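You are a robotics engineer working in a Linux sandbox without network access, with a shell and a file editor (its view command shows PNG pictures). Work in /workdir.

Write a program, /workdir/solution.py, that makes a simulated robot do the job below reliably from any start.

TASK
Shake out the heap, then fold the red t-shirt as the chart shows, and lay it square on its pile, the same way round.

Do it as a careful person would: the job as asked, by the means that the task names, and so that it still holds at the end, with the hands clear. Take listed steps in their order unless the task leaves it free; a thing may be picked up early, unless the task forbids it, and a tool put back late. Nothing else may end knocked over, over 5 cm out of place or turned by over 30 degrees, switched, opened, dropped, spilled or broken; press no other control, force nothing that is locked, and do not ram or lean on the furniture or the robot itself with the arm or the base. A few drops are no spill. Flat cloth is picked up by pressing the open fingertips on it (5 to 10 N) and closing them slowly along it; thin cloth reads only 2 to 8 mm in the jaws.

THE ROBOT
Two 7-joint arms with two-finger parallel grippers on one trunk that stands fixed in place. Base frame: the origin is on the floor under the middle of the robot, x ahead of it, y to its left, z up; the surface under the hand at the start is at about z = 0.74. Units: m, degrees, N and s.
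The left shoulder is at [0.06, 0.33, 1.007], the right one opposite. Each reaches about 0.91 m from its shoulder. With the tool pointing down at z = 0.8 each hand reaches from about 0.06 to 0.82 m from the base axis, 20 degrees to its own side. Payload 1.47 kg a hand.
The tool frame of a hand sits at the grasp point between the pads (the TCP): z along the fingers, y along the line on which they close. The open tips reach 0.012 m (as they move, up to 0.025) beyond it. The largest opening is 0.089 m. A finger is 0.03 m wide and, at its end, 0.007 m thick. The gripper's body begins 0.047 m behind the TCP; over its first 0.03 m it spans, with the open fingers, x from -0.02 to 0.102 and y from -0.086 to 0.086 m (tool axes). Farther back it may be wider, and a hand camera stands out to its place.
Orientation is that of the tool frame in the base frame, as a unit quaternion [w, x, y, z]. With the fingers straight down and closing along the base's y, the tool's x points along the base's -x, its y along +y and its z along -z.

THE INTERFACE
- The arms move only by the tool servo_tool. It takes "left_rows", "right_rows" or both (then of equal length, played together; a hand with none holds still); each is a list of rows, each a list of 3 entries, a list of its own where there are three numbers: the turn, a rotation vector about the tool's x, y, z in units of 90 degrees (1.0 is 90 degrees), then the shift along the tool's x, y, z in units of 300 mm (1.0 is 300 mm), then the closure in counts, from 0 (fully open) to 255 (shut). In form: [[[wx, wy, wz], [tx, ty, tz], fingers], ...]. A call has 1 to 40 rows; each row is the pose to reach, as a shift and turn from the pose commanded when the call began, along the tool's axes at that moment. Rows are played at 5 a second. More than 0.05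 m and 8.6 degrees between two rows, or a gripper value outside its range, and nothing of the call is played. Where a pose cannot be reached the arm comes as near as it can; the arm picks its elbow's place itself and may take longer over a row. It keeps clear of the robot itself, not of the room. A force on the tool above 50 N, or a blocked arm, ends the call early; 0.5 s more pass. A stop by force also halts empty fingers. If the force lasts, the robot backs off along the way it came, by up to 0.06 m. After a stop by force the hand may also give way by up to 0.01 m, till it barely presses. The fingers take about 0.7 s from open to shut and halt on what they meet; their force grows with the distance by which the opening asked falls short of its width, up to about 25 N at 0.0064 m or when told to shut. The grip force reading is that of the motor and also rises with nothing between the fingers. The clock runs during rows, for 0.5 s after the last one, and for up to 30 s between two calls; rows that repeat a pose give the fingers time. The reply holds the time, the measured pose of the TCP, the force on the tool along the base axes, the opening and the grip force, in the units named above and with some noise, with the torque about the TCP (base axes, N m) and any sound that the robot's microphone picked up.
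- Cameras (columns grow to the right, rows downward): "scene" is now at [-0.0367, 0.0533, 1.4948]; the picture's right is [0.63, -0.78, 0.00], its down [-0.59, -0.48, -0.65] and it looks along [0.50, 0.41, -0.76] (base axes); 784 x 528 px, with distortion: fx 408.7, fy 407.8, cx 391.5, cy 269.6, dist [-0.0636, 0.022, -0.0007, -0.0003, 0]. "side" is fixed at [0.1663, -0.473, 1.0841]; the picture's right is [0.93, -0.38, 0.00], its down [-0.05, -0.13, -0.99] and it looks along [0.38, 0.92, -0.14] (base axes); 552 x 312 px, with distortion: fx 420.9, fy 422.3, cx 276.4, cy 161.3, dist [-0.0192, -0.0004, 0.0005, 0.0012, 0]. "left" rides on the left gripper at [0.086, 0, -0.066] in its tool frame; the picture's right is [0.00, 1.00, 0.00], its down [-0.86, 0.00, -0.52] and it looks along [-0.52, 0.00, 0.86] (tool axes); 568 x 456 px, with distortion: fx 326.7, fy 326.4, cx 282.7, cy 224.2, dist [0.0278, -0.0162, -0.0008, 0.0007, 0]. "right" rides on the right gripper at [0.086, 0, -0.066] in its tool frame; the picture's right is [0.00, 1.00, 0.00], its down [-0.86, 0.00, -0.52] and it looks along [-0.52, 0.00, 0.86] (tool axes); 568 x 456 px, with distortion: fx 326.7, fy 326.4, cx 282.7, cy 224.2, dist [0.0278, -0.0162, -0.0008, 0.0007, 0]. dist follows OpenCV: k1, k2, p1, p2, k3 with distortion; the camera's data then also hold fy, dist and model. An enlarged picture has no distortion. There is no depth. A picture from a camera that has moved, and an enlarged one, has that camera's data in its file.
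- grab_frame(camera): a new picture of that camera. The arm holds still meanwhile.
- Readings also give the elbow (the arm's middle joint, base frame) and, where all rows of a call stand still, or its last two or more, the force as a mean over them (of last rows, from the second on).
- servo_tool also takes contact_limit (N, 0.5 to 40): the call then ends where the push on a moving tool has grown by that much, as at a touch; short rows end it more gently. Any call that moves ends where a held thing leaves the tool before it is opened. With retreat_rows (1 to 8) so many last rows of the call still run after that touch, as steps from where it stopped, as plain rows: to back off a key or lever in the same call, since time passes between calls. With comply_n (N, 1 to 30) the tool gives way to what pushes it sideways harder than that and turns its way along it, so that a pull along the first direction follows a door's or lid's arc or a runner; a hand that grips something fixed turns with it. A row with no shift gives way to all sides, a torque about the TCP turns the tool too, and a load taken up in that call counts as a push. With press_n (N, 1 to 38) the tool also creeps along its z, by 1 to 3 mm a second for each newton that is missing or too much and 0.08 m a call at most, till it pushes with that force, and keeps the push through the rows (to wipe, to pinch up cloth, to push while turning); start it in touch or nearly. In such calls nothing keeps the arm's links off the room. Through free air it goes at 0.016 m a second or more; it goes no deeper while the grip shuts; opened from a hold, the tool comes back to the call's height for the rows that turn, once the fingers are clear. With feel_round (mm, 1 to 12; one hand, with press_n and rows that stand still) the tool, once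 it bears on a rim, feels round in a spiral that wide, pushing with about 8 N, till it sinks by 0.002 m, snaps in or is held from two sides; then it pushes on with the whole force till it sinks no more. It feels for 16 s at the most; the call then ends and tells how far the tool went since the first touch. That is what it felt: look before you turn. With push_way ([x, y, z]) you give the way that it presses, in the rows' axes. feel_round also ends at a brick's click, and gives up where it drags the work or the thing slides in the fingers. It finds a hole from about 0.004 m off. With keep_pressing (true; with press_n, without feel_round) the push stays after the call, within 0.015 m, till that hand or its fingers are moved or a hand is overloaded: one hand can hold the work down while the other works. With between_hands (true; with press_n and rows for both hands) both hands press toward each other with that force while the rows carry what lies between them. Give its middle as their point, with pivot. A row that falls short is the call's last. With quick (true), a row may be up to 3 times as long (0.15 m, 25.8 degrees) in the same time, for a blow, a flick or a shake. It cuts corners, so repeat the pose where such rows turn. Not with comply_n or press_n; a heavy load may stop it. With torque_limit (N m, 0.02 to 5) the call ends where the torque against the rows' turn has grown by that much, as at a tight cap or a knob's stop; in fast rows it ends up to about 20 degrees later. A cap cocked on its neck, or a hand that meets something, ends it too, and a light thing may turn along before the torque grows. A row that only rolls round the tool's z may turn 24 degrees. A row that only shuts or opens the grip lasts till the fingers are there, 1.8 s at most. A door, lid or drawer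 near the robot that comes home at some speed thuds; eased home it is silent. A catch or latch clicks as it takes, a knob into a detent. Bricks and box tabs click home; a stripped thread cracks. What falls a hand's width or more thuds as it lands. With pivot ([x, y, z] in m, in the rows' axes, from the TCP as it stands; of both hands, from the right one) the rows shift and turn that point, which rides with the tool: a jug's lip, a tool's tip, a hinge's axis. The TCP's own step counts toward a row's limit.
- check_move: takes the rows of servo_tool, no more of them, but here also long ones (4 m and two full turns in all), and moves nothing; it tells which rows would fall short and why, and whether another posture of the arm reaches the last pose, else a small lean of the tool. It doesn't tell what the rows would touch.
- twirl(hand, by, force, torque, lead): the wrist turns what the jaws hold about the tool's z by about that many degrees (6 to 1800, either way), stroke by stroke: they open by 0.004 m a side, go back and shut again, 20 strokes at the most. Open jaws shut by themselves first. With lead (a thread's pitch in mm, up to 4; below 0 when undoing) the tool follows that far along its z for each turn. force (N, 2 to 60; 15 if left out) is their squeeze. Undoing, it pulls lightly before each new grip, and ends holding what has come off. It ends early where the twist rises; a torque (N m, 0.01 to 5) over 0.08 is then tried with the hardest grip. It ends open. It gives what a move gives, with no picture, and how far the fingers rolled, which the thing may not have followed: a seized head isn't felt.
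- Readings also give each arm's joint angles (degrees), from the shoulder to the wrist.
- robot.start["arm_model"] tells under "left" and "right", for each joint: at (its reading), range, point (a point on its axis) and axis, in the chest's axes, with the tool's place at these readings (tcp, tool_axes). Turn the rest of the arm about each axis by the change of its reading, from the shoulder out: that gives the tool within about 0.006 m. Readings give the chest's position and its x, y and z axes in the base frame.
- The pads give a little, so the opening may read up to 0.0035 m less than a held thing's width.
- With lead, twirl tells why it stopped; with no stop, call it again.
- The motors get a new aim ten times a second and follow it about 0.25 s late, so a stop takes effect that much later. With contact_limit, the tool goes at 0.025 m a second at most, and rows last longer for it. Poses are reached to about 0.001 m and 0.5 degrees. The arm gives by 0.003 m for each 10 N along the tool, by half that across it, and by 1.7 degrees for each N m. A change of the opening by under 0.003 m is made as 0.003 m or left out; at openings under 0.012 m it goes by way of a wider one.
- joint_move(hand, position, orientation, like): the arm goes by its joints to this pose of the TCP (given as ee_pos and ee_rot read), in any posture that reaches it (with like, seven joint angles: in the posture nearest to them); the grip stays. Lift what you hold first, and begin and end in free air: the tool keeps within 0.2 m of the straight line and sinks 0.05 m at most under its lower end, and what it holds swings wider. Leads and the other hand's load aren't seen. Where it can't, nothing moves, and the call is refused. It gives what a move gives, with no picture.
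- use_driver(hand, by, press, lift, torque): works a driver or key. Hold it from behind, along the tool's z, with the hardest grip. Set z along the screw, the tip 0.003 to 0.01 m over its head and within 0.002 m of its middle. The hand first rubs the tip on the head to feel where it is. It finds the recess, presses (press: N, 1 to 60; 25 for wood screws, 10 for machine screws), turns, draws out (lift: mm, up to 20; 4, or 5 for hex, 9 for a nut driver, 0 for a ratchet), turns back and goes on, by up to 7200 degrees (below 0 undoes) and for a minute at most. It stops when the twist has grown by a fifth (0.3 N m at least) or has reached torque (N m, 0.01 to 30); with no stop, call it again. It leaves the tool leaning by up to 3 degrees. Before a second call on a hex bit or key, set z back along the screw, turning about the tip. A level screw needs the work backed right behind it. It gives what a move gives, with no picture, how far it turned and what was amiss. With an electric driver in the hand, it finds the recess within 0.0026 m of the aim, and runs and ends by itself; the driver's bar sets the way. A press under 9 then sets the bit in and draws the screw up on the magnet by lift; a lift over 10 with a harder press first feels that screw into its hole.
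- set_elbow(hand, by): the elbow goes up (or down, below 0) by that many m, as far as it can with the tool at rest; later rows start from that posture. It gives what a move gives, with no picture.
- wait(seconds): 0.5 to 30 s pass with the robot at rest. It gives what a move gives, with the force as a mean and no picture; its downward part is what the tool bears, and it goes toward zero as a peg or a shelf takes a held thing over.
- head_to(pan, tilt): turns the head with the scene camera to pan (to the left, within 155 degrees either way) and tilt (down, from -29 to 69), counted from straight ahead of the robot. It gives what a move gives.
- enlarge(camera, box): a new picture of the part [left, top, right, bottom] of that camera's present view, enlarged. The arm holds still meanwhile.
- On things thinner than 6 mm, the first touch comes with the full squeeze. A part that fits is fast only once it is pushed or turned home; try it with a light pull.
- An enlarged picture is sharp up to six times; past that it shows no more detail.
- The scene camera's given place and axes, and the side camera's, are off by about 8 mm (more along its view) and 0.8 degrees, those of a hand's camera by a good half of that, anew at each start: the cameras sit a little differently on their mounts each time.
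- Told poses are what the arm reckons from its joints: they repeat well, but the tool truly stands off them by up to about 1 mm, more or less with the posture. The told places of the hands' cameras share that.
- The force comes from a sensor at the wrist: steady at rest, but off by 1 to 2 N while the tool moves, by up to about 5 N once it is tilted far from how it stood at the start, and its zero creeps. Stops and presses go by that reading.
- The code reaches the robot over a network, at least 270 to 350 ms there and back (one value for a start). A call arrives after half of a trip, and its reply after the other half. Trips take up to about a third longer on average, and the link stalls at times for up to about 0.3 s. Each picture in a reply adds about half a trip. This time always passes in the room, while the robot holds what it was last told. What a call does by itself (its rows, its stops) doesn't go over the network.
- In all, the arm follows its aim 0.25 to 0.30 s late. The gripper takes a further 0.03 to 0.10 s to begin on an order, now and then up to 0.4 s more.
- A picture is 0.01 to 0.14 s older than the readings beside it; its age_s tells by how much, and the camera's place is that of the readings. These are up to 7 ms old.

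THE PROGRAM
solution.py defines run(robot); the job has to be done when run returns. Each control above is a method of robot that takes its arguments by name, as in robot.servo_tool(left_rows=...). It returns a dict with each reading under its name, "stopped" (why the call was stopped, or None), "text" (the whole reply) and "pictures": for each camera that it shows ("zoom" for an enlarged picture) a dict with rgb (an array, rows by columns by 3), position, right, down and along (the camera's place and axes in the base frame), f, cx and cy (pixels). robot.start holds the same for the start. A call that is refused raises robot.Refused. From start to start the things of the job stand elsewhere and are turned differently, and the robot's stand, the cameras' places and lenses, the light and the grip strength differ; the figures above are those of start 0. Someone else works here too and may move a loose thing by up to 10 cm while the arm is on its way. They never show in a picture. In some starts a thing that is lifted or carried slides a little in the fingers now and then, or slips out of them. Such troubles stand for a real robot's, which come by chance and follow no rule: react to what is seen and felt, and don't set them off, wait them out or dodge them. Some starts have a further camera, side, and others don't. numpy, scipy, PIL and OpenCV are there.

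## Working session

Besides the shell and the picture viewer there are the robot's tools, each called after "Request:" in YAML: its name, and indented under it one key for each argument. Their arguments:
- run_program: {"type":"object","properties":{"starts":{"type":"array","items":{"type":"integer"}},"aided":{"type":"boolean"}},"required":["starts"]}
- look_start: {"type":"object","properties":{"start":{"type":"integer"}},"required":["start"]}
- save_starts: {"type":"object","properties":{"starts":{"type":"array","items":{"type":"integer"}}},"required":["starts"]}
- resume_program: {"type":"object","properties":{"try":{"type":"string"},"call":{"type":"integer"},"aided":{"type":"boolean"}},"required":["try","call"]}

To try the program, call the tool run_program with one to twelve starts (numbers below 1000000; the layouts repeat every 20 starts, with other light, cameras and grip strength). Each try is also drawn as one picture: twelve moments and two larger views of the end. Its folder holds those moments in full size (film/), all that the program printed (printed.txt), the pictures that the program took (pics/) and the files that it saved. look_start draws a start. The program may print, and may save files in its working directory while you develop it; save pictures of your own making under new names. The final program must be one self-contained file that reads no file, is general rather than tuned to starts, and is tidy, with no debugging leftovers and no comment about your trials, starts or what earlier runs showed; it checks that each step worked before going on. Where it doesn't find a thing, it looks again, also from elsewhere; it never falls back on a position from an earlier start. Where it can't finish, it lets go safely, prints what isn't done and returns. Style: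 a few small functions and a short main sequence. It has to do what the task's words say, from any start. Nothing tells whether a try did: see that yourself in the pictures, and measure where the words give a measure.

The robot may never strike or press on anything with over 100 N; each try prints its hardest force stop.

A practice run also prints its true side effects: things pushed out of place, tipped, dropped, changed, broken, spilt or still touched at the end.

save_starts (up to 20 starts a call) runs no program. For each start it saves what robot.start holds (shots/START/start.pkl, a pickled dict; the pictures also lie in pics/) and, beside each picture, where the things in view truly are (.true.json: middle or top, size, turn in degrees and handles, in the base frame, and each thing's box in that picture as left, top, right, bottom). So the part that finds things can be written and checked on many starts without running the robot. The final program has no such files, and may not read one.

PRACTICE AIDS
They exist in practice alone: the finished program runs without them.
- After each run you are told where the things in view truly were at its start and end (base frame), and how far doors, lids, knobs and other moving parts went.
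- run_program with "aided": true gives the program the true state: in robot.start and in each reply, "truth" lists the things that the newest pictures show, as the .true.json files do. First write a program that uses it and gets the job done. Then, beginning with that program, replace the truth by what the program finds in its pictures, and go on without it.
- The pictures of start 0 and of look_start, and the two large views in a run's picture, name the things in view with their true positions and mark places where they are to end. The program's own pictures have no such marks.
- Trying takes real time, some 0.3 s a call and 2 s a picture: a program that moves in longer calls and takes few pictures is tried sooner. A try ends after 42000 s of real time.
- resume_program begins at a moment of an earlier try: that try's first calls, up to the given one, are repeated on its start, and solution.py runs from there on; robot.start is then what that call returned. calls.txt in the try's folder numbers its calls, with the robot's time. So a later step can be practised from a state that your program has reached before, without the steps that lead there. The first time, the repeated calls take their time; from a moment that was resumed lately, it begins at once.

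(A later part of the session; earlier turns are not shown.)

```bash
cd /workdir; sed -n 1,330p solution.py
```

```text
"""Shake out a heaped t-shirt, fold it as the chart shows and lay it on its pile."""
from collections import namedtuple
from contextlib import suppress

import cv2
import numpy as np
from scipy import ndimage, optimize
from scipy.spatial.transform import Rotation, Slerp

HANDS = ('left', 'right')
SIGN = {'left': 1, 'right': -1}
SHOULDER = {'left': np.array([0.06, 0.33, 1.007]), 'right': np.array([0.06, -0.33, 1.007])}
TABLE = 0.74
DOWN = Rotation.from_euler('x', 180, degrees=True)
# The wrist's distance from the fingertips, and the least and most it may be from the shoulder.
WRIST, WRIST_REACH = 0.26, (0.24, 0.69)
# The gripper's opening, and how far its tips reach beyond the TCP, at these closures.
GRIP_COUNTS = [255, 210, 170, 130, 80, 0]
GRIP_GAP = [0.0, 0.0155, 0.0296, 0.0435, 0.061, 0.089]
GRIP_TIP = [0.0245, 0.0253, 0.0249, 0.0237, 0.0208, 0.0122]

Pose = namedtuple('Pose', 'tip rot gap')


class Setback(Exception):
    """A step did not go as planned."""


def unit(angle):
    return np.array([np.cos(np.radians(angle)), np.sin(np.radians(angle))])


def bearing(vector):
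    return float(np.degrees(np.arctan2(vector[1], vector[0])))


def wrap(angle, period=360):
    return (angle + period / 2) % period - period / 2


def norm(vector):
    return np.linalg.norm(vector, axis=-1)


# ---------------------------------------------------------------- moving

def leaning(toward, angle):
    """The turn that swings downward fingers by angle toward that bearing."""
    return Rotation.from_rotvec(np.r_[unit(toward - 90), 0] * angle, degrees=True)


def radial(hand, xy):
    return bearing(xy[:2] - SHOULDER[hand][:2])


def lean_needed(hand, tip, rot=DOWN):
    """How far the fingers must lean away from the shoulder (or toward it, below 0) for the wrist to reach."""
    leans = np.array(sorted(range(-30, 76), key=abs))
    wrists = tip - leaning(radial(hand, tip), leans[:, None]).apply(rot.apply([0, 0, WRIST]))
    reach = norm(wrists - SHOULDER[hand])
    return leans[np.argmin(np.abs(reach - np.clip(reach, *WRIST_REACH)))]


def clear_of_left_arm(tip, rot):
    """Leans the right hand so that its wrist keeps off the left arm's foot."""
    to_foot = SHOULDER['left'] - tip + rot.apply([0, 0, WRIST])
    room = norm([*to_foot[:2], min(to_foot[2] + 0.2, 0)])
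    return leaning(bearing(to_foot), np.degrees(max(0.215 - room, 0) / WRIST)) * rot


def pose(hand, xy, height, heading, gap=0.0, toward=0.0, lean=0.0):
    """Fingertips at height over the table, the camera's side at heading, leaning as asked and as reach needs."""
    tip = np.r_[xy, TABLE + height]
    rot = leaning(toward, lean) * Rotation.from_euler('z', heading, degrees=True) * DOWN
    rot = leaning(radial(hand, tip), lean_needed(hand, tip, rot)) * rot
    if hand == 'right':
        rot = clear_of_left_arm(tip, rot)
    across, along = np.abs(rot.as_matrix()[2, :2])
    return Pose(tip + [0, 0, 0.011 * across + (gap / 2 + 0.007) * along], rot, gap)


def above(hand, x, y, height, gap=0.0, lean=0.0):
    """An easy pose for the arm over that point, leaning to the left if asked."""
    xy = np.array([x, y])
    return pose(hand, xy, height, radial(hand, xy), gap, 90, lean)


def tcp(p):
    return p.tip - p.rot.apply([0, 0, np.interp(p.gap, GRIP_GAP, GRIP_TIP)])


def shifted(p, by, gap=None):
    return Pose(p.tip + by, p.rot, p.gap if gap is None else gap)


class Arms:
    """Plays paths given in the base frame and keeps track of the commanded poses."""

    def __init__(self, robot):
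        self.robot, self.state = robot, robot.start
        self.at = {hand: Pose(None, None, GRIP_GAP[-1]) for hand in HANDS}
        self.resync(HANDS)

    def measured(self, hand):
        rot, gap = Rotation.from_quat(np.roll(self.state[hand + '_ee_rot'], -1)), self.at[hand].gap
        return Pose(self.state[hand + '_ee_pos'] + rot.apply([0, 0, np.interp(gap, GRIP_GAP, GRIP_TIP)]), rot, gap)

    def resync(self, hands):
        self.at.update({hand: self.measured(hand) for hand in hands})

    def force(self, hand):
        return np.array(self.state[hand + '_ft_force'])

    def holds(self, hand):
        return self.at[hand].gap == 0 and 0.0004 < self.state[hand + '_opening'] < 0.028

    def jump(self, hand, goal):
        """Goes to the goal by the joints, ending with the elbow up."""
        self.state = self.robot.joint_move(hand=hand, position=tcp(goal).tolist(), orientation=np.roll(goal.rot.as_quat(), 1).tolist(),
                                           like=[-20 * SIGN[hand], -20, 0, 100, 0, 80, 0])
        self.resync([hand])

    def raise_elbows(self):
        for hand in HANDS:
            if abs(self.state[hand + '_joint angles'][2]) > 30:
                with suppress(self.robot.Refused):
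                    self.jump(hand, self.at[hand])

    def steps(self, legs, speed):
        """Cuts legs ({hand: Pose}, optionally with 'speed' or 'rows') into rows of 0.2 s."""
        now = {hand: self.at[hand] for hand in HANDS if any(hand in leg for leg in legs)}
        path = []
        for leg in legs:
            goal = {hand: leg.get(hand, now[hand]) for hand in now}
            length = max(max(norm(tcp(goal[h]) - tcp(now[h])), 0.34 * (goal[h].rot * now[h].rot.inv()).magnitude())
                         for h in now)
            count = max(leg.get('rows', 1), int(np.ceil(5 * length / leg.get('speed', speed))))
            turns = {h: Slerp([0, 1], Rotation.concatenate([now[h].rot, goal[h].rot])) for h in now}
            path += [{h: Pose(now[h].tip * (1 - t) + goal[h].tip * t, turns[h](t), now[h].gap * (1 - t) + goal[h].gap * t)
                      for h in now} for t in np.arange(1, count + 1) / count]
            now = goal
        return path

    def move(self, *legs, speed=0.22):
        path = self.steps(legs, speed)
        for first in range(0, len(path), 40):
            self.play(path[first:first + 40])

    def play(self, path):
        call = {}
        for hand in path[0]:
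            poses = [self.at[hand]] + [step[hand] for step in path]
            back = poses[0].rot.inv()
            call[hand + '_rows'] = [[((back * p.rot).as_rotvec(degrees=True) / 90).tolist(),
                                     (back.apply(tcp(p) - tcp(poses[0])) / 0.3).tolist(),
                                     round(float(np.interp(p.gap, GRIP_GAP, GRIP_COUNTS)))] for p in poses[1:]]
            if any(norm(tcp(a) - tcp(b)) > 0.0495 or (a.rot * b.rot.inv()).magnitude() > 0.148 for a, b in zip(poses, poses[1:])):
                call['quick'] = True
        self.state = self.robot.servo_tool(**call)
        self.at.update(path[-1])
        astray = max(norm(self.measured(hand).tip - self.at[hand].tip) for hand in path[0]) > 0.025
        self.resync([hand for hand in path[0] if self.state['stopped'] or astray or self.at[hand].tip[2] > TABLE + 0.1])
        if self.state['stopped'] or astray:
            raise Setback(self.state['stopped'] or 'a move fell short')

    def feel_down(self, poses):
        """Lowers the hands from these poses in small steps till each bears on something; gives poses that press with about 8 N."""
        free = {hand: self.force(hand)[2] for hand in poses}
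        for _ in range(16):
            self.move({**poses, 'rows': 2})
            push = {hand: self.force(hand)[2] - free[hand] for hand in poses}
            poses = {hand: shifted(p, [0, 0, np.clip((push[hand] - 8) / 3000, -0.0025, 0.006)]) for hand, p in poses.items()}
            if min(push.values()) > 1.5:
                return poses
        raise Setback('nothing is felt under the fingers')


# ---------------------------------------------------------------- seeing

# Pictures are mapped onto this grid of points on the table.
CELL = 0.002
PLAN = np.dstack(np.meshgrid(np.arange(0.12, 0.86, CELL), np.arange(-0.2, 1.0, CELL), indexing='ij'))
# The hand camera's place from the fingertips, in tool axes.
CAMERA = np.array([0.086, 0.0, -0.09])
PARKED = pose('right', np.array([0.4, -0.22]), 0.33, 20, GRIP_GAP[-1])
FOLDED = np.array([0.22, 0.18])
# Half the shirt's outline (neck, shoulder, cuff, armpit, hem), as (down from the collar, out from the middle).
HALF_OUTLINE = np.array([(0.0, 0.047), (0.035, 0.125), (0.105, 0.228), (0.188, 0.176), (0.168, 0.15), (0.425, 0.15)])
HEM = HALF_OUTLINE[-1]
OUTLINE = np.vstack([[(0.014, 0.0)], HALF_OUTLINE, HALF_OUTLINE[::-1] * [1, -1]])


class Frame(namedtuple('Frame', 'origin angle')):
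    """A place and direction on the table; its own points are (along, to the left)."""

    def world(self, points):
        return self.origin + np.asarray(points) @ [unit(self.angle), unit(self.angle + 90)]

    def own(self, points):
        return (points - self.origin) @ np.transpose([unit(self.angle), unit(self.angle + 90)])


def project(picture, points, skew=(0.0, 0.0)):
    """Pixels of base-frame points; skew is the error of the camera's aim."""
    local = (points - picture['position']) @ np.transpose([picture['right'], picture['down'], picture['along']])
    local = local @ Rotation.from_rotvec([*skew, 0]).as_matrix()
    flat = np.clip(local[..., :2] / np.maximum(local[..., 2:], 1e-3), -1.5, 1.5)
    k1, k2 = picture.get('dist', (0, 0))[:2]
    r2 = np.sum(flat ** 2, -1, keepdims=True)
    return flat * (1 + k1 * r2 + k2 * r2 ** 2) * [picture['f'], picture.get('fy', picture['f'])] + [picture['cx'], picture['cy']]


def rectify(picture, points, skew=(0.0, 0.0)):
    pixels = project(picture, points, skew).astype(np.float32)
    return cv2.remap(picture['rgb'], pixels, None, cv2.INTER_LINEAR)


def colours(image, blur=0.6):
    return np.moveaxis(cv2.GaussianBlur(image.astype(np.float32), (0, 0), blur), -1, 0)


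def red_cloth(image):
    """The mask of the red cloth with the print that it encloses."""
    r, g, b = colours(image)
    red = ndimage.binary_opening((r > 1.9 * g + 3) & (g < 1.45 * b + 6))
    return ndimage.binary_fill_holes(ndimage.binary_closing(red))


def pieces(mask):
    labels, count = ndimage.label(mask)
    return [labels == k for k in range(1, count + 1) if np.sum(labels == k) * CELL ** 2 > 0.004]


def border(mask):
    """The outer edge of a mask as points on the table, anticlockwise."""
    cells = max(cv2.findContours(mask.astype(np.uint8), cv2.RETR_EXTERNAL, cv2.CHAIN_APPROX_NONE)[0], key=len)[:, 0]
    return ndimage.gaussian_filter1d(PLAN[cells[:, 1], cells[:, 0]], 1.0, axis=0, mode='wrap')


def hull_of(mask):
    return cv2.convexHull(border(mask).astype(np.float32))[:, 0]


def area_of(polygon):
    cells = (polygon - PLAN[0, 0])[:, ::-1] / CELL
    return cv2.fillPoly(np.zeros(PLAN.shape[:2], np.uint8), [np.round(cells * 16).astype(np.int32)], 1, shift=4) > 0


def depth(mask):
    """Signed distance from the mask's edge, above 0 inside."""
    return CELL * (ndimage.distance_transform_edt(mask) - ndimage.distance_transform_edt(~mask))


def sample(field, points):
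    return ndimage.map_coordinates(field, ((points - PLAN[0, 0]) / CELL).T, order=1, mode='nearest')


def along(polygon, step=0.006):
    return np.vstack([np.linspace(a, b, max(int(norm(b - a) / step), 1), endpoint=False)
                      for a, b in zip(polygon, np.roll(polygon, -1, 0))])


def fit_outline(mask, points, guess):
    """The frame in which these points of the outline best follow the mask's edge."""
    field = depth(mask)
    best = optimize.least_squares(lambda p: sample(field, Frame(p[:2], p[2]).world(points)), [*guess.origin, guess.angle],
                                  x_scale=[1, 1, 300], loss='cauchy', f_scale=0.004, diff_step=1e-3).x
    return Frame(best[:2], best[2])


def edge_from(mask, frame, point, way):
    """Where the cloth ends when going that way from the point, all in the frame's own terms."""
    ray = point + np.arange(0, 0.5, 0.001)[:, None] * unit(way)
    inside = ray[sample(mask * 1.0, frame.world(ray)) > 0.5]
    if not len(inside):
        raise Setback('the shirt is not where it was laid')
    return inside[-1]


def corners(edge, arm=18):
    """Indices of the edge's convex corners, and the angle at every point."""
    ahead, behind = np.roll(edge, -arm, 0) - edge, np.roll(edge, arm, 0) - edge
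    angle = np.degrees(np.arctan2(behind[:, 1], behind[:, 0]) - np.arctan2(ahead[:, 1], ahead[:, 0])) % 360
    return np.flatnonzero((angle == ndimage.minimum_filter1d(angle, arm, mode='wrap')) & (angle < 135)), angle


def find_hem(edge):
    """The two square corners with a straight edge of the hem's length between them, if they show."""
    best, found = 0.9, None
    indices = corners(edge)[0]
    for i in indices:
        ring = np.roll(edge, -i, 0)
        for j in (indices - i) % len(edge):
            if not 0.2 < norm(ring[j] - ring[0]) < 0.33 or j > len(edge) / 2:
                continue
            own = Frame(ring[0], bearing(ring[j] - ring[0])).own(ring)
            slants = [bearing(own[-k]) - 90 for k in (25, 55)] + [bearing(own[(j + k) % len(own)] - own[j]) - 90 for k in (25, 55)]
            misfit = abs(own[j, 0] - 2 * HEM[1]) / 0.06 + np.abs(own[:j, 1]).max() / 0.04 + np.abs(slants).sum() / 80
            if misfit < best:
                best, found = misfit, (ring[0], ring[j])
    return found


def find_ends(edge, toward=None):
    """The outermost corner (toward that bearing, if given) and the corner farthest from it."""
    sharpness = np.clip(135 - corners(edge)[1], 0, 60) * 0.0004
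    score = norm(edge[:, None] - edge) + sharpness
    first = np.argmax(sharpness + (score.max(1) if toward is None else edge @ unit(toward)))
    return edge[[first, np.argmax(score[first])]]


def find_cuffs(edge, hem):
    """The outermost point on either side, away from the hem."""
    own = Frame(hem[0], bearing(hem[1] - hem[0])).own(edge)
    return edge[[np.argmax(own[:, 0] * side + (own[:, 1] > 0.17)) for side in (-1, 1)]]


def rectangle(frame, size):
    return frame.world(np.array([(1, 1), (-1, 1), (-1, -1), (1, -1)]) * size / 2)


def square_up(mask, angle):
    """Middle frame and size of the smallest rectangle, lying about that way, that holds all but the mask's fringes."""
    def box(frame):
        low, high = np.percentile(frame.own(PLAN[mask]), [1, 99], axis=0)
        return Frame(frame.world((low + high) / 2), frame.angle), (high - low) / 0.98

    return min((box(Frame(np.zeros(2), angle + turn)) for turn in np.arange(-10, 10.1, 0.5)), key=lambda found: np.prod(found[1]))
```

```bash
cd /workdir; sed -n 330,640p solution.py
```

```text
class Pile(namedtuple('Pile', 'frame size height')):
    """The top shirt of the pile; the frame points to its collar."""

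    def clearance(self):
        return -depth(area_of(rectangle(self.frame, self.size)))


def find_ball(image, hull):
    """The middle of the print's yellow ball within that hull, or None."""
    g, b = colours(image, 1.0)[1:]
    yellow = (g - b) * ndimage.binary_erosion(area_of(hull), iterations=7)
    peak = np.unravel_index(np.argmax(yellow), yellow.shape)
    ball = (yellow > 0.6 * yellow[peak]) & (norm(PLAN - PLAN[peak]) < 0.025)
    return PLAN[ball].mean(0) if g[peak] > 1.6 * b[peak] + 10 and 20 < ball.sum() < 200 else None


def folded_shirt(image, near):
    """Frame (toward the collar), size and print's ball of the nearest neat folded shirt lying face up, or None."""
    for piece in sorted(pieces(red_cloth(image)), key=lambda piece: norm(PLAN[piece].mean(0) - near)):
        hull = hull_of(piece)
        centre, size, angle = cv2.minAreaRect(hull)
        size, angle = (size, angle) if size[0] > size[1] else (size[::-1], angle + 90)
        ball = find_ball(image, hull)
        if ball is not None and np.abs(size - FOLDED).max() < 0.04 and cv2.contourArea(hull) > 0.87 * np.prod(size):
            angle += 180 * ((ball - centre) @ unit(angle) > 0)
            return Frame(np.array(centre), wrap(angle)), np.array(size), ball
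    return None


class Eyes:
    """Looks down with the left hand's camera."""

    def __init__(self, arms):
        self.arms, self.skew, self.pile, self.image = arms, (0.0, 0.0), None, None

    def plan(self, picture, height):
        return rectify(picture, np.dstack([PLAN, np.full(PLAN.shape[:2], TABLE + height)]), self.skew)

    @staticmethod
    def viewpoint(xy, height, heading=0.0):
        """The pose from which the camera looks straight down on that place."""
        view = pose('left', xy, height, heading, GRIP_GAP[-1], heading, 25)
        return pose('left', xy - view.rot.apply(CAMERA)[:2] + 0.05 * unit(heading), height - 0.11, heading, GRIP_GAP[-1], heading, 25)

    def picture(self, view):
        aside = shifted(PARKED, [0, min(view.tip[1] - 0.06, 0), 0])
        self.arms.move({'left': view, 'right': aside, 'speed': 0.55}, {'rows': 2})
        reply = self.arms.robot.grab_frame(camera='left')
        return reply['pictures']['left']

    def find_pile(self):
        """Finds the pile; three views of its print give its height and the error of the camera's aim."""
        for xy in ((0.4, 0.2), (0.4, 0.0), (0.5, 0.55)):
            first = self.picture(self.viewpoint(np.array(xy), 0.62))
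            seen = folded_shirt(self.plan(first, 0.05), self.pile.frame.origin if self.pile else xy)
            if seen:
                break
        else:
            raise Setback('the pile is not to be seen')
        middle = seen[0].origin
        pictures = [first] + [self.picture(self.viewpoint(middle, 0.55, radial('left', middle) + turn)) for turn in (-50, 80)]
        found = [folded_shirt(self.plan(picture, 0.05), middle) for picture in pictures]
        if None in found:
            raise Setback('the pile is not to be seen')
        pixels = [project(picture, np.r_[shirt[2], TABLE + 0.05], self.skew) for picture, shirt in zip(pictures, found)]
        solved = optimize.least_squares(
            lambda p: np.ravel([project(picture, p[:3], p[3:]) - pixel for picture, pixel in zip(pictures, pixels)]),
            [*middle, TABLE + 0.05, 0, 0]).x
        self.skew, height = solved[3:], solved[2] - TABLE
        top = folded_shirt(self.plan(pictures[-1], height), middle) or found[-1]
        self.pile = Pile(*top[:2], height)

    def loose_shirt(self, xy=(0.42, 0.46), height=0.62, level=0.005):
        """The mask of the shirt on the table as seen from over that place, or None."""
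        self.image = self.plan(self.picture(self.viewpoint(np.array(xy), height)), level)
        self.arms.raise_elbows()
        off_pile = self.pile.clearance()
        found = [piece for piece in pieces(red_cloth(self.image) & (off_pile > 0.012) & ~self.shadow()) if off_pile[piece].max() > 0.08]
        return max(found, key=lambda piece: np.sum(off_pile[piece]), default=None)

    def shirt(self, *view):
        """The mask of the shirt on the table, looked for from further places if need be."""
        for place in (view, [(0.44, 0.75)], [(0.44, 0.15)]):
            mask = self.loose_shirt(*place)
            if mask is not None:
                return mask
        raise Setback('the shirt is not to be seen')

    def top_of_pile(self, side):
        """The mask of the shirt on the pile as seen from over its middle (0) or one of its sides (1, -1)."""
        view = self.viewpoint(self.pile.frame.world((0.0, 0.11 * side)), 0.55)
        self.image = self.plan(self.picture(view), self.pile.height + 0.014)
        on_pile = self.pile.clearance() < 0
        return max(pieces(red_cloth(self.image)), key=lambda piece: np.sum(piece & on_pile), default=on_pile)

    def face_up(self, mask, hem):
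        """Whether the part of the print that shows nearest the hem is its broad lettering."""
        r, g, b = colours(self.image)
        light = (g > 0.55 * r) & (b > 0.5 * r) & (depth(depth(mask) > -0.03) > 0.036)
        across, up = Frame(np.mean(hem, 0), bearing(hem[1] - hem[0])).own(PLAN[ndimage.binary_opening(light)]).T
        across, up = across[np.abs(across) < 0.08], up[np.abs(across) < 0.08]
        return len(up) > 20 and np.ptp(across[up < up.min() + 0.025]) > 0.066

    def shadow(self):
        """The part of the table that the pile hides from the camera."""
        view = self.arms.at['left']
        eye = view.tip + view.rot.apply(CAMERA)
        top = rectangle(self.pile.frame, self.pile.size + 0.024)
        return area_of(eye[:2] + (top - eye[:2]) / (1 - self.pile.height / (eye[2] - TABLE)))


# ---------------------------------------------------------------- handling cloth

# A point on the cloth's edge, and the bearing from there into the cloth.
Spot = namedtuple('Spot', 'xy inward')
# The fingers' opening, how far in the inner one lands, the cloth's thickness there, and the lean toward the cloth.
Pinch = namedtuple('Pinch', 'gap depth thick tilt')
END_PINCH = Pinch(0.035, 0.036, 0.004, 0)
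EDGE_PINCH = Pinch(0.03, 0.02, 0.002, 8)
STRIP_PINCH = Pinch(0.036, 0.024, 0.003, 10)
PACKET_PINCH = Pinch(0.045, 0.035, 0.006, 12)
# Paths (x, y, height) along which one hand draws the hanging shirt out on the table.
TRAIL = {'left': ((0.38, 0.75, 0.56), (0.38, 0.75, 0.48), (0.42, 0.55, 0.25), (0.46, 0.32, 0.03)),
         'right': ((0.42, 0.38, 0.5), (0.42, 0.44, 0.42), (0.44, 0.42, 0.25), (0.52, 0.3, 0.03))}
ASIDE = {'left': above('left', 0.3, 0.72, 0.35, GRIP_GAP[-1]), 'right': PARKED}


def heading_for(hand, spot, turn):
    """A wrist heading that closes the fingers across the edge, or level if the hand must lean to get there."""
    natural = radial(hand, spot.xy)
    crosswise = wrap(spot.inward + 90 - natural + turn / 2, 180) - turn / 2
    lean = abs(lean_needed(hand, np.r_[spot.xy, TABLE]))
    limit = np.degrees(np.arcsin(0.06 / np.sin(np.radians(lean)))) if lean > 3.5 else 180
    return natural + np.clip(crosswise, -limit, limit)


def crowded(spots):
    """Whether the left arm, stretched out to its spot, would be in the right hand's way."""
    reach = [norm(spot.xy - SHOULDER['left'][:2]) for spot in spots.values()]
    return len(reach) == 2 and reach[1] < 0.19 + 0.8 * (reach[0] - 0.55)


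class Hold:
    """Cloth pinched by one hand or both; line is the bearing from right hand to left, to_line the one it will get."""

    def __init__(self, arms, spots, pinch, to_line=None):
        self.arms, self.hands = arms, list(spots)
        self.width, self.line = self.span([spot.xy for spot in spots.values()])
        turn = 0.0 if to_line is None else wrap(to_line - self.line)
        self.heading = {hand: heading_for(hand, spot, turn) for hand, spot in spots.items()}
        self.splay = 13.0 * (0 < self.width < 0.22)
        if crowded(spots):
            self.take({'left': spots['left']}, pinch)
            arms.move({'left': self.one('left', np.array([0.42, max(spots['left'].xy[1], spots['right'].xy[1] + 0.22)]), 0.15)})
            spots = {'right': spots['right']}
        self.take(spots, pinch)
        self.width, self.line = self.span([arms.at[hand].tip[:2] for hand in self.hands])
        self.check()

    @staticmethod
    def span(points):
        return norm(points[0] - points[-1]), bearing(points[0] - points[-1])

    def one(self, hand, xy, height, turn=0.0, lean=(0.0, 0.0), gap=0.0):
        lean = np.asarray(lean) - SIGN[hand] * self.splay * unit(self.line + turn)
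        return pose(hand, xy, height, self.heading[hand] + turn, gap, bearing(lean), norm(lean))

    def both(self, middle, height, line):
        """A leg that brings the middle of the held edge there."""
        return {hand: self.one(hand, middle + SIGN[hand] * self.width / 2 * unit(line), height, wrap(line - self.line))
                for hand in self.hands}

    def middle(self):
        return np.mean([self.arms.at[hand].tip[:2] for hand in self.hands], 0)

    def take(self, spots, pinch):
        """Pinches the spots; a hand that comes up empty tries again farther in."""
        self.press_and_shut(spots, pinch)
        missed = {hand: spot for hand, spot in spots.items() if not self.arms.holds(hand)}
        if missed:
            self.press_and_shut(missed, pinch._replace(gap=pinch.gap + 0.01, depth=pinch.depth + 0.012))

    def press_and_shut(self, spots, pinch):
        """Presses the open fingertips on the edge and slides the outer finger up to the inner one."""
        def over(height):
            return {hand: self.one(hand, spot.xy + (pinch.depth - pinch.gap / 2) * unit(spot.inward), pinch.thick + height, 0,
                                   pinch.tilt * unit(spot.inward), pinch.gap) for hand, spot in spots.items()}

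        self.arms.move({**over(0.13), 'speed': 0.5}, over(0.04), {**over(0.014), 'rows': 2}, {'rows': 1})
        self.arms.resync(spots)
        pressed, shut = self.arms.feel_down(over(0.0)), {}
        for hand, p in pressed.items():
            closing = p.rot.apply([0, 1, 0])
            shut[hand] = shifted(p, closing * (closing[:2] @ unit(spots[hand].inward)) * pinch.gap / 2, 0.0)
        self.arms.move(pressed, {**shut, 'rows': 3})

    def check(self):
        if not all(self.arms.holds(hand) for hand in self.hands):
            raise Setback('the cloth is not in the fingers')

    def carry(self, *legs, speed=0.22):
        self.arms.move(*legs, speed=speed)
        self.check()


def let_go(arms, hands=HANDS, gap=0.03, sweep=(0.0, 0.0)):
    """Opens the fingers, sweeps the held edge out flat, and rises."""
    def opened(hand, by, back):
        tip, rot = arms.at[hand][:2]
        tip = tip + by + rot.apply([0, 0, -back]) + [0, 0, gap / 2 * abs(rot.as_matrix()[2, 1])]
        return Pose(tip, clear_of_left_arm(tip, rot) if hand == 'right' else rot, gap)

    def leg(by, back=0.0, **pace):
        return {**{hand: opened(hand, by, back) for hand in hands}, **pace}

    up = max(0.03, TABLE + 0.1 - min(arms.at[hand].tip[2] for hand in hands))
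    arms.move(leg(np.zeros(3), rows=2), {'rows': 1}, leg(np.r_[sweep, 0], speed=0.08), leg(np.r_[sweep, 0.01], 0.035), leg(np.r_[sweep, up], 0.035))


def trail_out(arms, hand):
    """Lifts the held cloth clear with one hand, shakes it and draws it out along the table."""
    tip = arms.at[hand].tip
    high, low, *rest = [{hand: above(hand, *point)} for point in TRAIL[hand]]
    arms.move({hand: above(hand, *tip[:2], max(0.3, tip[2] - TABLE))}, high, *[{**low, 'speed': 0.7}, {**high, 'speed': 0.7}] * 3,
              {'rows': 2}, low, *rest, speed=0.3)
    let_go(arms, [hand], gap=0.05)


def put_down(arms):
    """Lets go safely; cloth that still hangs from a hand is first laid on the table."""
    for blocked in range(3):
        try:
            arms.resync(HANDS)
            if blocked:
                arms.move({'right': shifted(arms.at['right'], [0.05, -0.05, 0.01])}, speed=0.1)
            for hand in reversed(HANDS):
                if arms.at[hand].tip[2] < TABLE + 0.1:
                    let_go(arms, [hand], gap=0.05)
            carrier = next(filter(arms.holds, HANDS), None)
            if carrier:
                other = HANDS[carrier == 'left']
                arms.move({other: shifted(arms.at[other], 0, 0.06), 'rows': 2}, {'rows': 2}, {other: ASIDE[other]}, speed=0.35)
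                trail_out(arms, carrier)
            return
        except (Setback, arms.robot.Refused):
            continue


def attempt(step, arms, *args):
    """Runs a step and tells whether it came to its end; if not, the cloth is put down."""
    try:
        step(arms, *args)
        return True
    except (Setback, arms.robot.Refused):
        put_down(arms)
        return False


# ---------------------------------------------------------------- shaking out and spreading

SHAKING_PLACE = np.array([0.42, 0.4])
# Where the right hand starts to lay down the shirt held by its ends, and which way.
CUFF_TRACK = Frame(np.array([0.27, 0.283]), -12.0)
# Two corners of an opened shirt lie at least this far apart if they are cuffs, or a cuff and the hem's far end.
LONG_ENOUGH = 0.36
# Seconds after which spreading is given up.
PATIENCE = 1400


def assign(spots):
    """Gives two spots to the hands: to the left one that which lies farther to the left and ahead."""
    return dict(zip(HANDS, sorted(spots, key=lambda spot: -spot.xy @ unit(65))))


def end_spots(mask, ends):
    return [Spot(end, bearing(PLAN[mask & (norm(PLAN - end) < 0.04)].mean(0) - end)) for end in ends]


def hem_spots(hem):
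    frame = Frame(hem[0], bearing(hem[1] - hem[0]))
    return [Spot(frame.world((s, 0.002)), frame.angle + 90) for s in (0.02, norm(hem[1] - hem[0]) - 0.02)]


def within_reach(spots, pile):
    """Whether the hands get to these spots clear of each other, of the pile and of the table's ends."""
    places = np.array([spot.xy for spot in spots.values()])
    reach = norm(places - [SHOULDER[hand][:2] for hand in spots])
    if len(places) == 2 and (norm(places[1] - SHOULDER['left'][:2]) < 0.2 or norm(places[0] - places[1]) < 0.13):
        return False
    return (0.22 < reach.min() and reach.max() < 0.85 and 0.2 < places[:, 0].min() and places[:, 0].max() < 0.73
            and sample(pile.clearance(), places).min() > 0.055)


def lift_and_shake(arms, spots, pinch, line, height, widest):
    """Lifts the cloth clear, draws it out between the hands and shakes it."""
    hold = Hold(arms, spots, pinch, line)
    hold.carry(hold.both(hold.middle(), 0.12, hold.line),
               hold.both((hold.middle() + SHAKING_PLACE) / 2, 0.3, hold.line + wrap(line - hold.line) / 3),
               hold.both(SHAKING_PLACE, height, line), speed=0.33)
    hold.splay = 0.0
    while hold.width < widest:
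        step = np.clip((widest - hold.width) / 2.5, 0.014, 0.07)
        hold.width = min(widest, hold.width + step)
        hold.carry(hold.both(SHAKING_PLACE, height, line))
        if (arms.force('right') - arms.force('left'))[:2] @ unit(line) > 2.6:
            hold.width -= 0.8 * step
            break
    high, low = hold.both(SHAKING_PLACE, height, line), hold.both(SHAKING_PLACE + 0.02 * unit(line - 90), height - 0.08, line)
    hold.carry(high, *[low, high] * 3, {'rows': 2}, speed=0.7)
    return hold
```

```bash
cd /workdir; sed -n 640,960p solution.py
```

```text
    return hold


def shake_by_ends(arms, eyes, spots):
    """Shakes the shirt by two ends and lays it away from the robot, so that the part that hung lowest lies open."""
    line = CUFF_TRACK.angle + 90
    hold = lift_and_shake(arms, spots, END_PINCH, line, 0.46, 0.45)
    path = ((0.0, 0.0, 0.36), (0.0, 0.0, 0.3), (0.17, 0.03, 0.14), (0.27, 0.07, 0.03))
    hold.carry(*[hold.both(CUFF_TRACK.world((s, left + hold.width / 2)), height, line) for s, left, height in path], speed=0.3)
    let_go(arms, gap=0.05)


def turn_round(arms, eyes, cuffs):
    """Lays the cuffs down past each other, takes each with the other hand and shakes again: the other face comes up."""
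    hold = Hold(arms, cuffs, END_PINCH)
    hold.carry(hold.both(hold.middle(), 0.12, hold.line),
               {'left': above('left', 0.54, 0.6, 0.42), 'right': above('right', 0.42, 0.28, 0.42)},
               {'left': above('left', 0.6, 0.53, 0.4), 'right': above('right', 0.34, 0.38, 0.3, lean=35)},
               {'left': above('left', 0.6, 0.48, 0.2), 'right': above('right', 0.32, 0.45, 0.012, lean=35)}, speed=0.3)
    let_go(arms, ['right'], gap=0.05)
    arms.move({'right': PARKED, 'speed': 0.5}, {'left': above('left', 0.6, 0.36, 0.1)}, {'left': above('left', 0.6, 0.28, 0.012)})
    let_go(arms, ['left'], gap=0.05)
    mask = eyes.shirt()
    edge = border(mask)
    spots = dict(zip(HANDS, end_spots(mask, [edge[np.argmin(norm(edge - beyond))] for beyond in ((0.27, 0.48), (0.63, 0.23))])))
    if not within_reach(spots, eyes.pile):
        raise Setback('the cuffs are out of reach')
    shake_by_ends(arms, eyes, spots)


def folding_place(pile):
    """Where the spread shirt keeps clear of the pile and both hands reach its ends."""
    off_pile = pile.clearance()
    places = [Frame(np.array([0.235, y]), -16.0) for y in np.arange(0.45, 0.56, 0.005)]
    return next((place for place in places if sample(off_pile, place.world(along(OUTLINE))).min() > 0.05), places[-1])


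def lay_by_hem(arms, eyes, spots):
    """Shakes the shirt by its hem, lets the collar touch down and lays it away from the robot."""
    place = folding_place(eyes.pile)
    hold = lift_and_shake(arms, spots, EDGE_PINCH, place.angle + 90, 0.52, 0.275)
    high, *rest = [hold.both(place.world((s, 0)), height, place.angle + 90)
                   for s, height in ((-0.01, 0.46), (-0.01, 0.4), (0.2, 0.19), (0.35, 0.045), (HEM[0] - EDGE_PINCH.depth, 0.0065))]
    hold.carry(high, {'rows': 2}, *rest, speed=0.25)
    let_go(arms, sweep=0.035 * unit(place.angle))


def trail(arms, eyes, spots):
    """Shakes the shirt by one end and draws it out where both hands reach it."""
    Hold(arms, spots, END_PINCH)
    trail_out(arms, 'left')


def hem_steps(eyes, mask, last):
    """If the hem and both sleeves lie open: laying by the hem where that ends face down, else turning round."""
    edge = border(mask)
    hem = find_hem(edge)
    if hem is None:
        return []
    spots, cuffs = hem_spots(hem), find_cuffs(edge, hem)
    if norm(cuffs[0] - cuffs[1]) < LONG_ENOUGH:
        return []
    hem_is_near = assign(spots)['left'] is spots[0]
    if last is turn_round or hem_is_near == eyes.face_up(mask, hem):
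        return [(lay_by_hem, assign(spots))]
    return [(turn_round, assign(end_spots(mask, cuffs)))]


def choose_step(eyes, mask, last, stuck):
    """The best step within reach toward a flat, face-down shirt, and the spots to hold for it.

    Shaken each time by the corner that hung lowest and the one farthest from it, a shirt soon hangs by its cuffs.
    """
    edge, shaken = border(mask), last in (shake_by_ends, turn_round)
    options = hem_steps(eyes, mask, last) if shaken or (last is lay_by_hem and not stuck) else []
    ends = find_ends(edge, CUFF_TRACK.angle + 180 if shaken else None)
    if not stuck and (not shaken or norm(ends[0] - ends[1]) > LONG_ENOUGH):
        options.append((shake_by_ends, assign(end_spots(mask, ends))))
    outermost = edge[np.argsort(-norm(edge - edge.mean(0)))][::8]
    options += [(trail, {'left': spot}) for spot in end_spots(mask, [ends[0], *outermost])]
    for step, spots in options:
        if within_reach(spots, eyes.pile):
            return step, spots
    raise Setback('the shirt is out of reach')


def flat_frame(eyes, mask, slack):
    """The shirt's frame if it lies spread out, face down, at the folding place; else None."""
    outline, place = along(OUTLINE), folding_place(eyes.pile)
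    frame = fit_outline(mask, outline, place)
    lacking = -sample(depth(mask), frame.world(outline[np.abs(outline[:, 1]) <= HEM[1]])).min()
    cover = mask[area_of(frame.world(OUTLINE))].mean()
    flat = lacking < slack and cover > 0.9 and norm(frame.origin - place.origin) < 0.05
    return frame if flat and not eyes.face_up(mask, frame.world([HEM * [1, -1], HEM])) else None


def spread(arms, eyes, tangled):
    """Shakes the shirt out till it lies flat and face down; gives its frame and mask."""
    last, stalls, lays = None, 2 * tangled, 0
    while arms.state['time'] < PATIENCE:
        mask = eyes.shirt()
        frame = flat_frame(eyes, mask, 0.02 + 0.005 * lays) if last is lay_by_hem else None
        if frame:
            return frame, mask
        step, spots = choose_step(eyes, mask, last, stalls >= 2)
        stalls = 0 if step is trail else stalls + (step is last) * (2 if step is lay_by_hem else 0.5)
        lays += step is lay_by_hem
        last = step if attempt(step, arms, eyes, spots) else None
        stalls += last is None
    raise Setback('the shirt does not lie flat')


# ---------------------------------------------------------------- folding

# How far from the middle the sides are folded, at the chest and at the hem.
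SIDE_LINE, HEM_LINE = 0.084, 0.069
# The shirt's size with the sides folded in, and with the hem folded up; turning it over draws it out to its final length.
STRIP, PACKET = np.array([HEM[0], FOLDED[1]]), FOLDED - [0.015, 0]
# How far from its shoulder the right hand can pinch with its wrist still well above the pile.
FARTHEST = 0.871


def fold_over(hold, goal, rise, height, sweep, line):
    """Carries the held edge in an arc to the goal and lets go."""
    start = hold.middle()
    hold.carry(*[hold.both(start + (goal - start) * (1 - np.cos(t)) / 2, 0.003 + (height - 0.003) * t / np.pi + rise * np.sin(t),
                           hold.line + wrap(line - hold.line) * t / np.pi) for t in np.linspace(0, np.pi, 7)[1:]], speed=0.2)
    let_go(hold.arms, hold.hands, sweep=sweep)


def fold_in(arms, pile, frame, edge, goal, height):
    """Pinches the shirt's side, clear of the pile, and folds that point of its edge over to the goal (both in the frame's terms)."""
    side = np.sign(edge[1])
    spot = Spot(frame.world(edge), frame.angle - 90 * side)
    pinch = EDGE_PINCH._replace(depth=EDGE_PINCH.depth + np.clip(0.063 - sample(pile.clearance(), spot.xy[None])[0], 0, 0.02))
    hold = Hold(arms, {'left': spot}, pinch)
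    goal = frame.world(np.add(goal, [0, side * pinch.depth]))
    fold_over(hold, goal, 0.01 + norm(goal - hold.middle()) / 4, height, (pinch.depth + 0.003) * unit(spot.inward), hold.line)


def chest_width(mask, frame, side):
    """How far the cloth reaches to that side of the middle at the height of the sleeves."""
    return np.median([abs(edge_from(mask, frame, (s, 0.0), 90 * side)[1]) for s in np.arange(0.08, 0.19, 0.02)])


def next_flap(mask, frame, side, line):
    """The cuff, or after it the hem's corner, if it still lies out on that side, with its goal and the height there."""
    width = chest_width(mask, frame, side)
    if width > line + 0.04:
        cuff = edge_from(mask, frame, (0.118, 0.0), 90 * side)
        return cuff, (cuff[0], 2 * side * line - cuff[1]), 0.011 - 0.002 * side
    own = frame.own(border(mask))
    corner = edge_from(mask, frame, (own[np.argmax(own @ [1, side]), 0] - 0.017, 0.0), 90 * side)
    if abs(corner[1]) > SIDE_LINE:
        hem = edge_from(mask, frame, (0.3, 0.0), 0)[0]
        return corner, (hem - 0.017, 2 * side * HEM_LINE - corner[1]), 0.009
    return None


def fold_sides(arms, eyes, frame, mask):
    """Folds each side in with its sleeve; the second fold makes up for half of what the first is off."""
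    line = SIDE_LINE
    for side in (1, -1):
        outline = frame.own(border(mask))[::3]
        for _ in range(4):
            flap = next_flap(mask, frame, side, line)
            if flap is None:
                break
            attempt(fold_in, arms, eyes.pile, frame, *flap)
            mask = eyes.shirt()
            frame = fit_outline(mask, outline[outline[:, 1] * side < 0.05], frame)
        line += np.clip((SIDE_LINE - 0.004 - chest_width(mask, frame, side)) / 2, -0.006, 0.006)
    return frame.angle, mask


def folded_frame(mask, angle, size):
    """The shirt's middle frame if it is folded to about that size with nothing sticking out, else None."""
    frame, found = square_up(mask, angle)
    out = (np.abs(frame.own(PLAN[mask])) - found / 2).max(0)
    return frame if np.abs(found - size).max() < 0.025 and out.max() < 0.02 else None


def far_corners(mask, frame):
    """Spots on the folded shirt's far edge, near both its corners."""
    own = frame.own(PLAN[mask])
    right, left = np.percentile(own[own[:, 0] > own[:, 0].max() - 0.07, 1], [1, 99])
    return {hand: Spot(frame.world(edge_from(mask, frame, (0.0, out), 0)), frame.angle + 180)
            for hand, out in zip(HANDS, (left - 0.022, right + 0.022))}


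def draw_nearer(arms, frame, mask, by):
    """Draws the hem a little toward the right hand, whose arm would else have to lie on the pile."""
    hem, way = frame.own(PLAN[mask])[:, 0].max(), unit(frame.angle - 90)
    hold = Hold(arms, {'left': Spot(frame.world(edge_from(mask, frame, (hem - 0.03, 0.0), -90)), frame.angle + 90)}, EDGE_PINCH)
    hold.carry(hold.both(hold.middle() + by * way, 0.007, hold.line), speed=0.08)
    let_go(arms, hold.hands, sweep=(EDGE_PINCH.depth + 0.003) * way)


def hem_to_collar(arms, frame, mask):
    collar = frame.own(PLAN[mask])[:, 0].min()
    hold = Hold(arms, far_corners(mask, frame), STRIP_PINCH)
    goal = frame.world((collar + 0.01 + STRIP_PINCH.depth, frame.own(hold.middle())[1]))
    hold.splay = 22.0
    fold_over(hold, goal, 0.14, 0.018, -0.02 * unit(frame.angle), 2 * frame.angle + 180 - hold.line)


def fold_hem(arms, eyes, angle, mask):
    """Folds the hem up to the collar, again if the shirt still lies as it did; gives the way it lies."""
    for _ in range(5):
        frame = folded_frame(mask, angle, STRIP)
        if frame is None:
            raise Setback('the sides are not folded in neatly')
        angle, reach = frame.angle, norm(far_corners(mask, frame)['right'].xy - SHOULDER['right'][:2])
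        if reach > FARTHEST:
            attempt(draw_nearer, arms, frame, mask, min(reach - FARTHEST + 0.02, 0.04))
        elif attempt(hem_to_collar, arms, frame, mask):
            return angle
        mask = eyes.shirt()
        if folded_frame(mask, angle, PACKET):
            return angle
    raise Setback('the hem is not folded up')


# ---------------------------------------------------------------- laying on the pile

def turn_onto_pile(arms, pile, frame, mask):
    """Lifts the packet by its fold, lets the collar touch down at the pile's far edge and lays it toward the robot."""
    collar = frame.own(PLAN[mask])[:, 0].min()
    hold = Hold(arms, far_corners(mask, frame), PACKET_PINCH)
    start, inward = hold.middle(), -unit(frame.angle)
    held = frame.own(start)
    hang, line = held[0] - collar, pile.frame.angle + 180 - hold.line + frame.angle
    track = Frame(pile.frame.world((-held[0], held[1])), line - 90)

    def leg(s, height):
        return hold.both(track.world((s, 0.0)), pile.height + height, line)

    hold.carry(hold.both(start + 0.015 * inward, 0.07, hold.line), hold.both(start + 0.08 * inward, 0.19, hold.line),
               hold.both(start + 0.1 * inward, 0.31, hold.line), {'rows': 2})
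    hold.carry(leg(hang + 0.01, hang + 0.055), {'rows': 2}, speed=0.085)
    hold.carry(leg(hang + 0.01, hang), leg(0.58 * hang, 0.76 * hang), leg(0.2 * hang, 0.36 * hang), leg(0.0, 0.035), speed=0.16)
    arms.feel_down(leg(0.0, 0.03))
    let_go(arms, gap=0.04, sweep=-0.035 * unit(track.angle))


def lay_on_pile(arms, eyes, angle):
    """Turns the packet over onto the pile, again if it still lies folded on the table."""
    for _ in range(3):
        eyes.find_pile()
        mask = eyes.shirt((0.36, 0.42), 0.5, 0.012)
        frame = folded_frame(mask, angle, PACKET)
        if frame is None:
            raise Setback('the shirt is not folded neatly')
        if attempt(turn_onto_pile, arms, eyes.pile, frame, mask) or eyes.loose_shirt() is None:
            return
    raise Setback('the shirt is not on its pile')


def stands_out(eyes, side):
    """How far anything stands out of that side of the shirt on the pile."""
    up, out = (eyes.pile.frame.own(border(eyes.top_of_pile(side))) * [1, side]).T
    out = out[(np.abs(up) < 0.09) & (out > 0.05)]
    return out.max() - max(np.percentile(out, 25), eyes.pile.size[1] / 2)


def lies_square(eyes):
    """Whether a neat shirt lies on top of the pile, print up, the same way round and true to its size and edges."""
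    pile, mask = eyes.pile, eyes.top_of_pile(0)
    low, high = np.percentile(pile.frame.own(PLAN[mask]), [0.3, 99.7], axis=0)
    misfit = np.abs([low + pile.size / 2, high - pile.size / 2, high - low - pile.size]).max()
    ball = find_ball(eyes.image, hull_of(mask))
    return (ball is not None and pile.frame.own(ball)[0] < 0 and misfit < 0.025
            and max(stands_out(eyes, 1), stands_out(eyes, -1)) < 0.017)


def take_off_pile(arms, eyes):
    """Lifts a badly laid shirt back onto the table."""
    Hold(arms, {'left': Spot(eyes.pile.frame.origin, 90.0)}, Pinch(0.05, 0.025, eyes.pile.height + 0.025, 0))
    trail_out(arms, 'left')
    eyes.find_pile()


# ---------------------------------------------------------------- the job

def get_ready(arms, eyes):
    arms.jump('right', PARKED)
    arms.jump('left', eyes.viewpoint(np.array([0.4, 0.2]), 0.62))
    eyes.find_pile()


def run(robot):
    arms = Arms(robot)
    eyes = Eyes(arms)
    laid = False
    for again in range(3):
        try:
            if eyes.pile is None:
                get_ready(arms, eyes)
            if laid and eyes.loose_shirt() is None:
                take_off_pile(arms, eyes)
            laid = False
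            frame, mask = spread(arms, eyes, tangled=again > 0)
            angle, mask = fold_sides(arms, eyes, frame, mask)
            angle = fold_hem(arms, eyes, angle, mask)
            lay_on_pile(arms, eyes, angle)
            laid = True
            if lies_square(eyes):
                return
            trouble = 'it is not neat and square'
        except (Setback, robot.Refused) as why:
            trouble = why
            put_down(arms)
        if arms.state['time'] > PATIENCE / 2:
            break
    print('Not done: the shirt does not lie folded on its pile;', trouble)
```

```bash
cd /workdir; nproc; uptime; for r in 023 025 026; do for d in runs/${r}_start*; do echo -n "$(basename $d) first $(ls -tr --time-style=+%H:%M -l $d/pics | sed -n 2p | awk '{print $6}') last $(stat -c %y $d/film.png | cut -c12-16) "; tail -1 $d/calls.txt | cut -c1-60; done; done; ls dev; ls -l --time-style=full-iso dev/old
```

```text
2
 17:57:39 up 1 day, 17:09,  0 users,  load average: 0.02, 0.03, 0.00
023_start212 first 00:00 last 00:00 135 271.4 s grab_frame
023_start213 first 00:00 last 00:00 139 279.8 s grab_frame
023_start214 first 00:00 last 00:00 112 232.5 s grab_frame
023_start215 first 00:00 last 00:00 132 283.6 s grab_frame
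023_start216 first 00:00 last 00:00 114 234.1 s grab_frame
023_start217 first 00:00 last 00:00 130 275.4 s grab_frame
023_start218 first 00:00 last 00:00 101 204.8 s grab_frame
023_start219 first 00:00 last 00:00 137 287.1 s grab_frame
023_start220 first 00:00 last 00:00 105 214.5 s grab_frame
023_start221 first 00:00 last 00:00 113 233.3 s grab_frame
023_start222 first 00:00 last 00:00 105 214.2 s grab_frame
023_start223 first 00:00 last 00:00 137 293.8 s grab_frame
025_start300 first 00:00 last 00:00 116 255.4 s grab_frame
025_start301 first 00:00 last 00:00 112 218.1 s grab_frame
025_start302 first 00:00 last 00:00 100 205.7 s grab_frame
025_start303 first 00:00 last 00:00 134 287.5 s grab_frame
025_start304 first 00:00 last 00:00 136 272.0 s grab_frame
025_start305 first 00:00 last 00:00 130 270.4 s grab_frame
025_start306 first 00:00 last 00:00 145 294.9 s grab_frame
025_start307 first 00:00 last 00:00 119 237.7 s grab_frame
025_start308 first 00:00 last 00:00 128 267.4 s grab_frame
025_start309 first 00:00 last 00:00 109 218.4 s grab_frame
025_start310 first 00:00 last 00:00 132 275.5 s grab_frame
025_start311 first 00:00 last 00:00 112 222.8 s grab_frame
026_start312 first 00:00 last 00:00 146 295.7 s grab_frame
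026_start313 first 00:00 last 00:00 143 303.1 s grab_frame
026_start314 first 00:00 last 00:00 105 215.9 s grab_frame
026_start315 first 00:00 last 00:00 132 282.7 s grab_frame
026_start316 first 00:00 last 00:00 113 225.0 s grab_frame
026_start317 first 00:00 last 00:00 127 269.8 s grab_frame
026_start318 first 00:00 last 00:00 109 221.1 s grab_frame
026_start319 first 00:00 last 00:00 129 282.0 s grab_frame
026_start321 first 00:00 last 00:00 108 227.5 s grab_frame
026_start325 first 00:00 last 00:00 114 226.7 s grab_frame
026_start327 first 00:00 last 00:00 120 243.6 s grab_frame
026_start331 first 00:00 last 00:00 107 209.2 s grab_frame
al.py
cf.py
ck.py
cloth.py
cw.py
e1.py
e2.py
e3.py
e4.py
en.py
fc.py
fin.py
fs.py
geo.py
grid.py
hc.py
hc2.py
hc3.py
heap0.npy
heap1.npy
heap100.npy
heap101.npy
heap102.npy
heap200.npy
heap201.npy
hems.pkl
hf.py
hf2.py
hm.py
jit.py
kin.py
ld.py
lg.sh
lib.py
ln.py
m1.png
m2.png
mk.sh
mock.py
mock0.py
mont.py
mv.py
near.py
near2.py
near3.py
nk.py
nk2.py
old
ov.py
p
pin.py
pk.py
pl.py
pr.py
rp.py
rp2.py
sc.py
sd.py
seq.py
seq2.py
seq3.py
seq4.py
sg.py
sl.py
sm.sh
so.py
so2.py
sq.py
st.py
t.py
t_face.py
t_face2.py
t_face3.py
t_rec.py
t_step.py
tr.py
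tv.py
vis.py
total 236
-rw-r--r-- 1 agent agent 44584 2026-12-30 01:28:14.155421464 +0000 final1.py
-rw-r--r-- 1 agent agent 44628 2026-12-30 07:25:51.802952908 +0000 final2.py
-rw-r--r-- 1 agent agent 44905 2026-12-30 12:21:42.407672521 +0000 final3.py
-rw-r--r-- 1 agent agent 44905 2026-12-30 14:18:08.330145808 +0000 final4.py
drwxr-xr-x 2 agent agent  4096 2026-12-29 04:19:53.660853557 +0000 p1
drwxr-xr-x 2 agent agent  4096 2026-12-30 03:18:07.924831562 +0000 p10
drwxr-xr-x 2 agent agent  4096 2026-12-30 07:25:43.480943386 +0000 p11
drwxr-xr-x 2 agent agent  4096 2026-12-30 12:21:42.413010665 +0000 p12
drwxr-xr-x 2 agent agent  4096 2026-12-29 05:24:06.562351485 +0000 p2
drwxr-xr-x 2 agent agent  4096 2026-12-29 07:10:02.950708275 +0000 p3
drwxr-xr-x 2 agent agent  4096 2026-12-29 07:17:41.934602436 +0000 p3b
drwxr-xr-x 2 agent agent  4096 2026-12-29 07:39:45.103118349 +0000 p4
drwxr-xr-x 2 agent agent  4096 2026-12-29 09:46:00.097747283 +0000 p4b
drwxr-xr-x 2 agent agent  4096 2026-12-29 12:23:57.046922861 +0000 p5
drwxr-xr-x 2 agent agent  4096 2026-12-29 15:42:54.454708064 +0000 p6
drwxr-xr-x 2 agent agent  4096 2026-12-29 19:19:05.612981353 +0000 p7
drwxr-xr-x 2 agent agent  4096 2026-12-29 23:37:23.923837461 +0000 p8
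drwxr-xr-x 2 agent agent  4096 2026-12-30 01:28:03.222876124 +0000 p9
-rw-r--r-- 1 agent agent  3303 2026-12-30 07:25:43.471115859 +0000 v022.py
```

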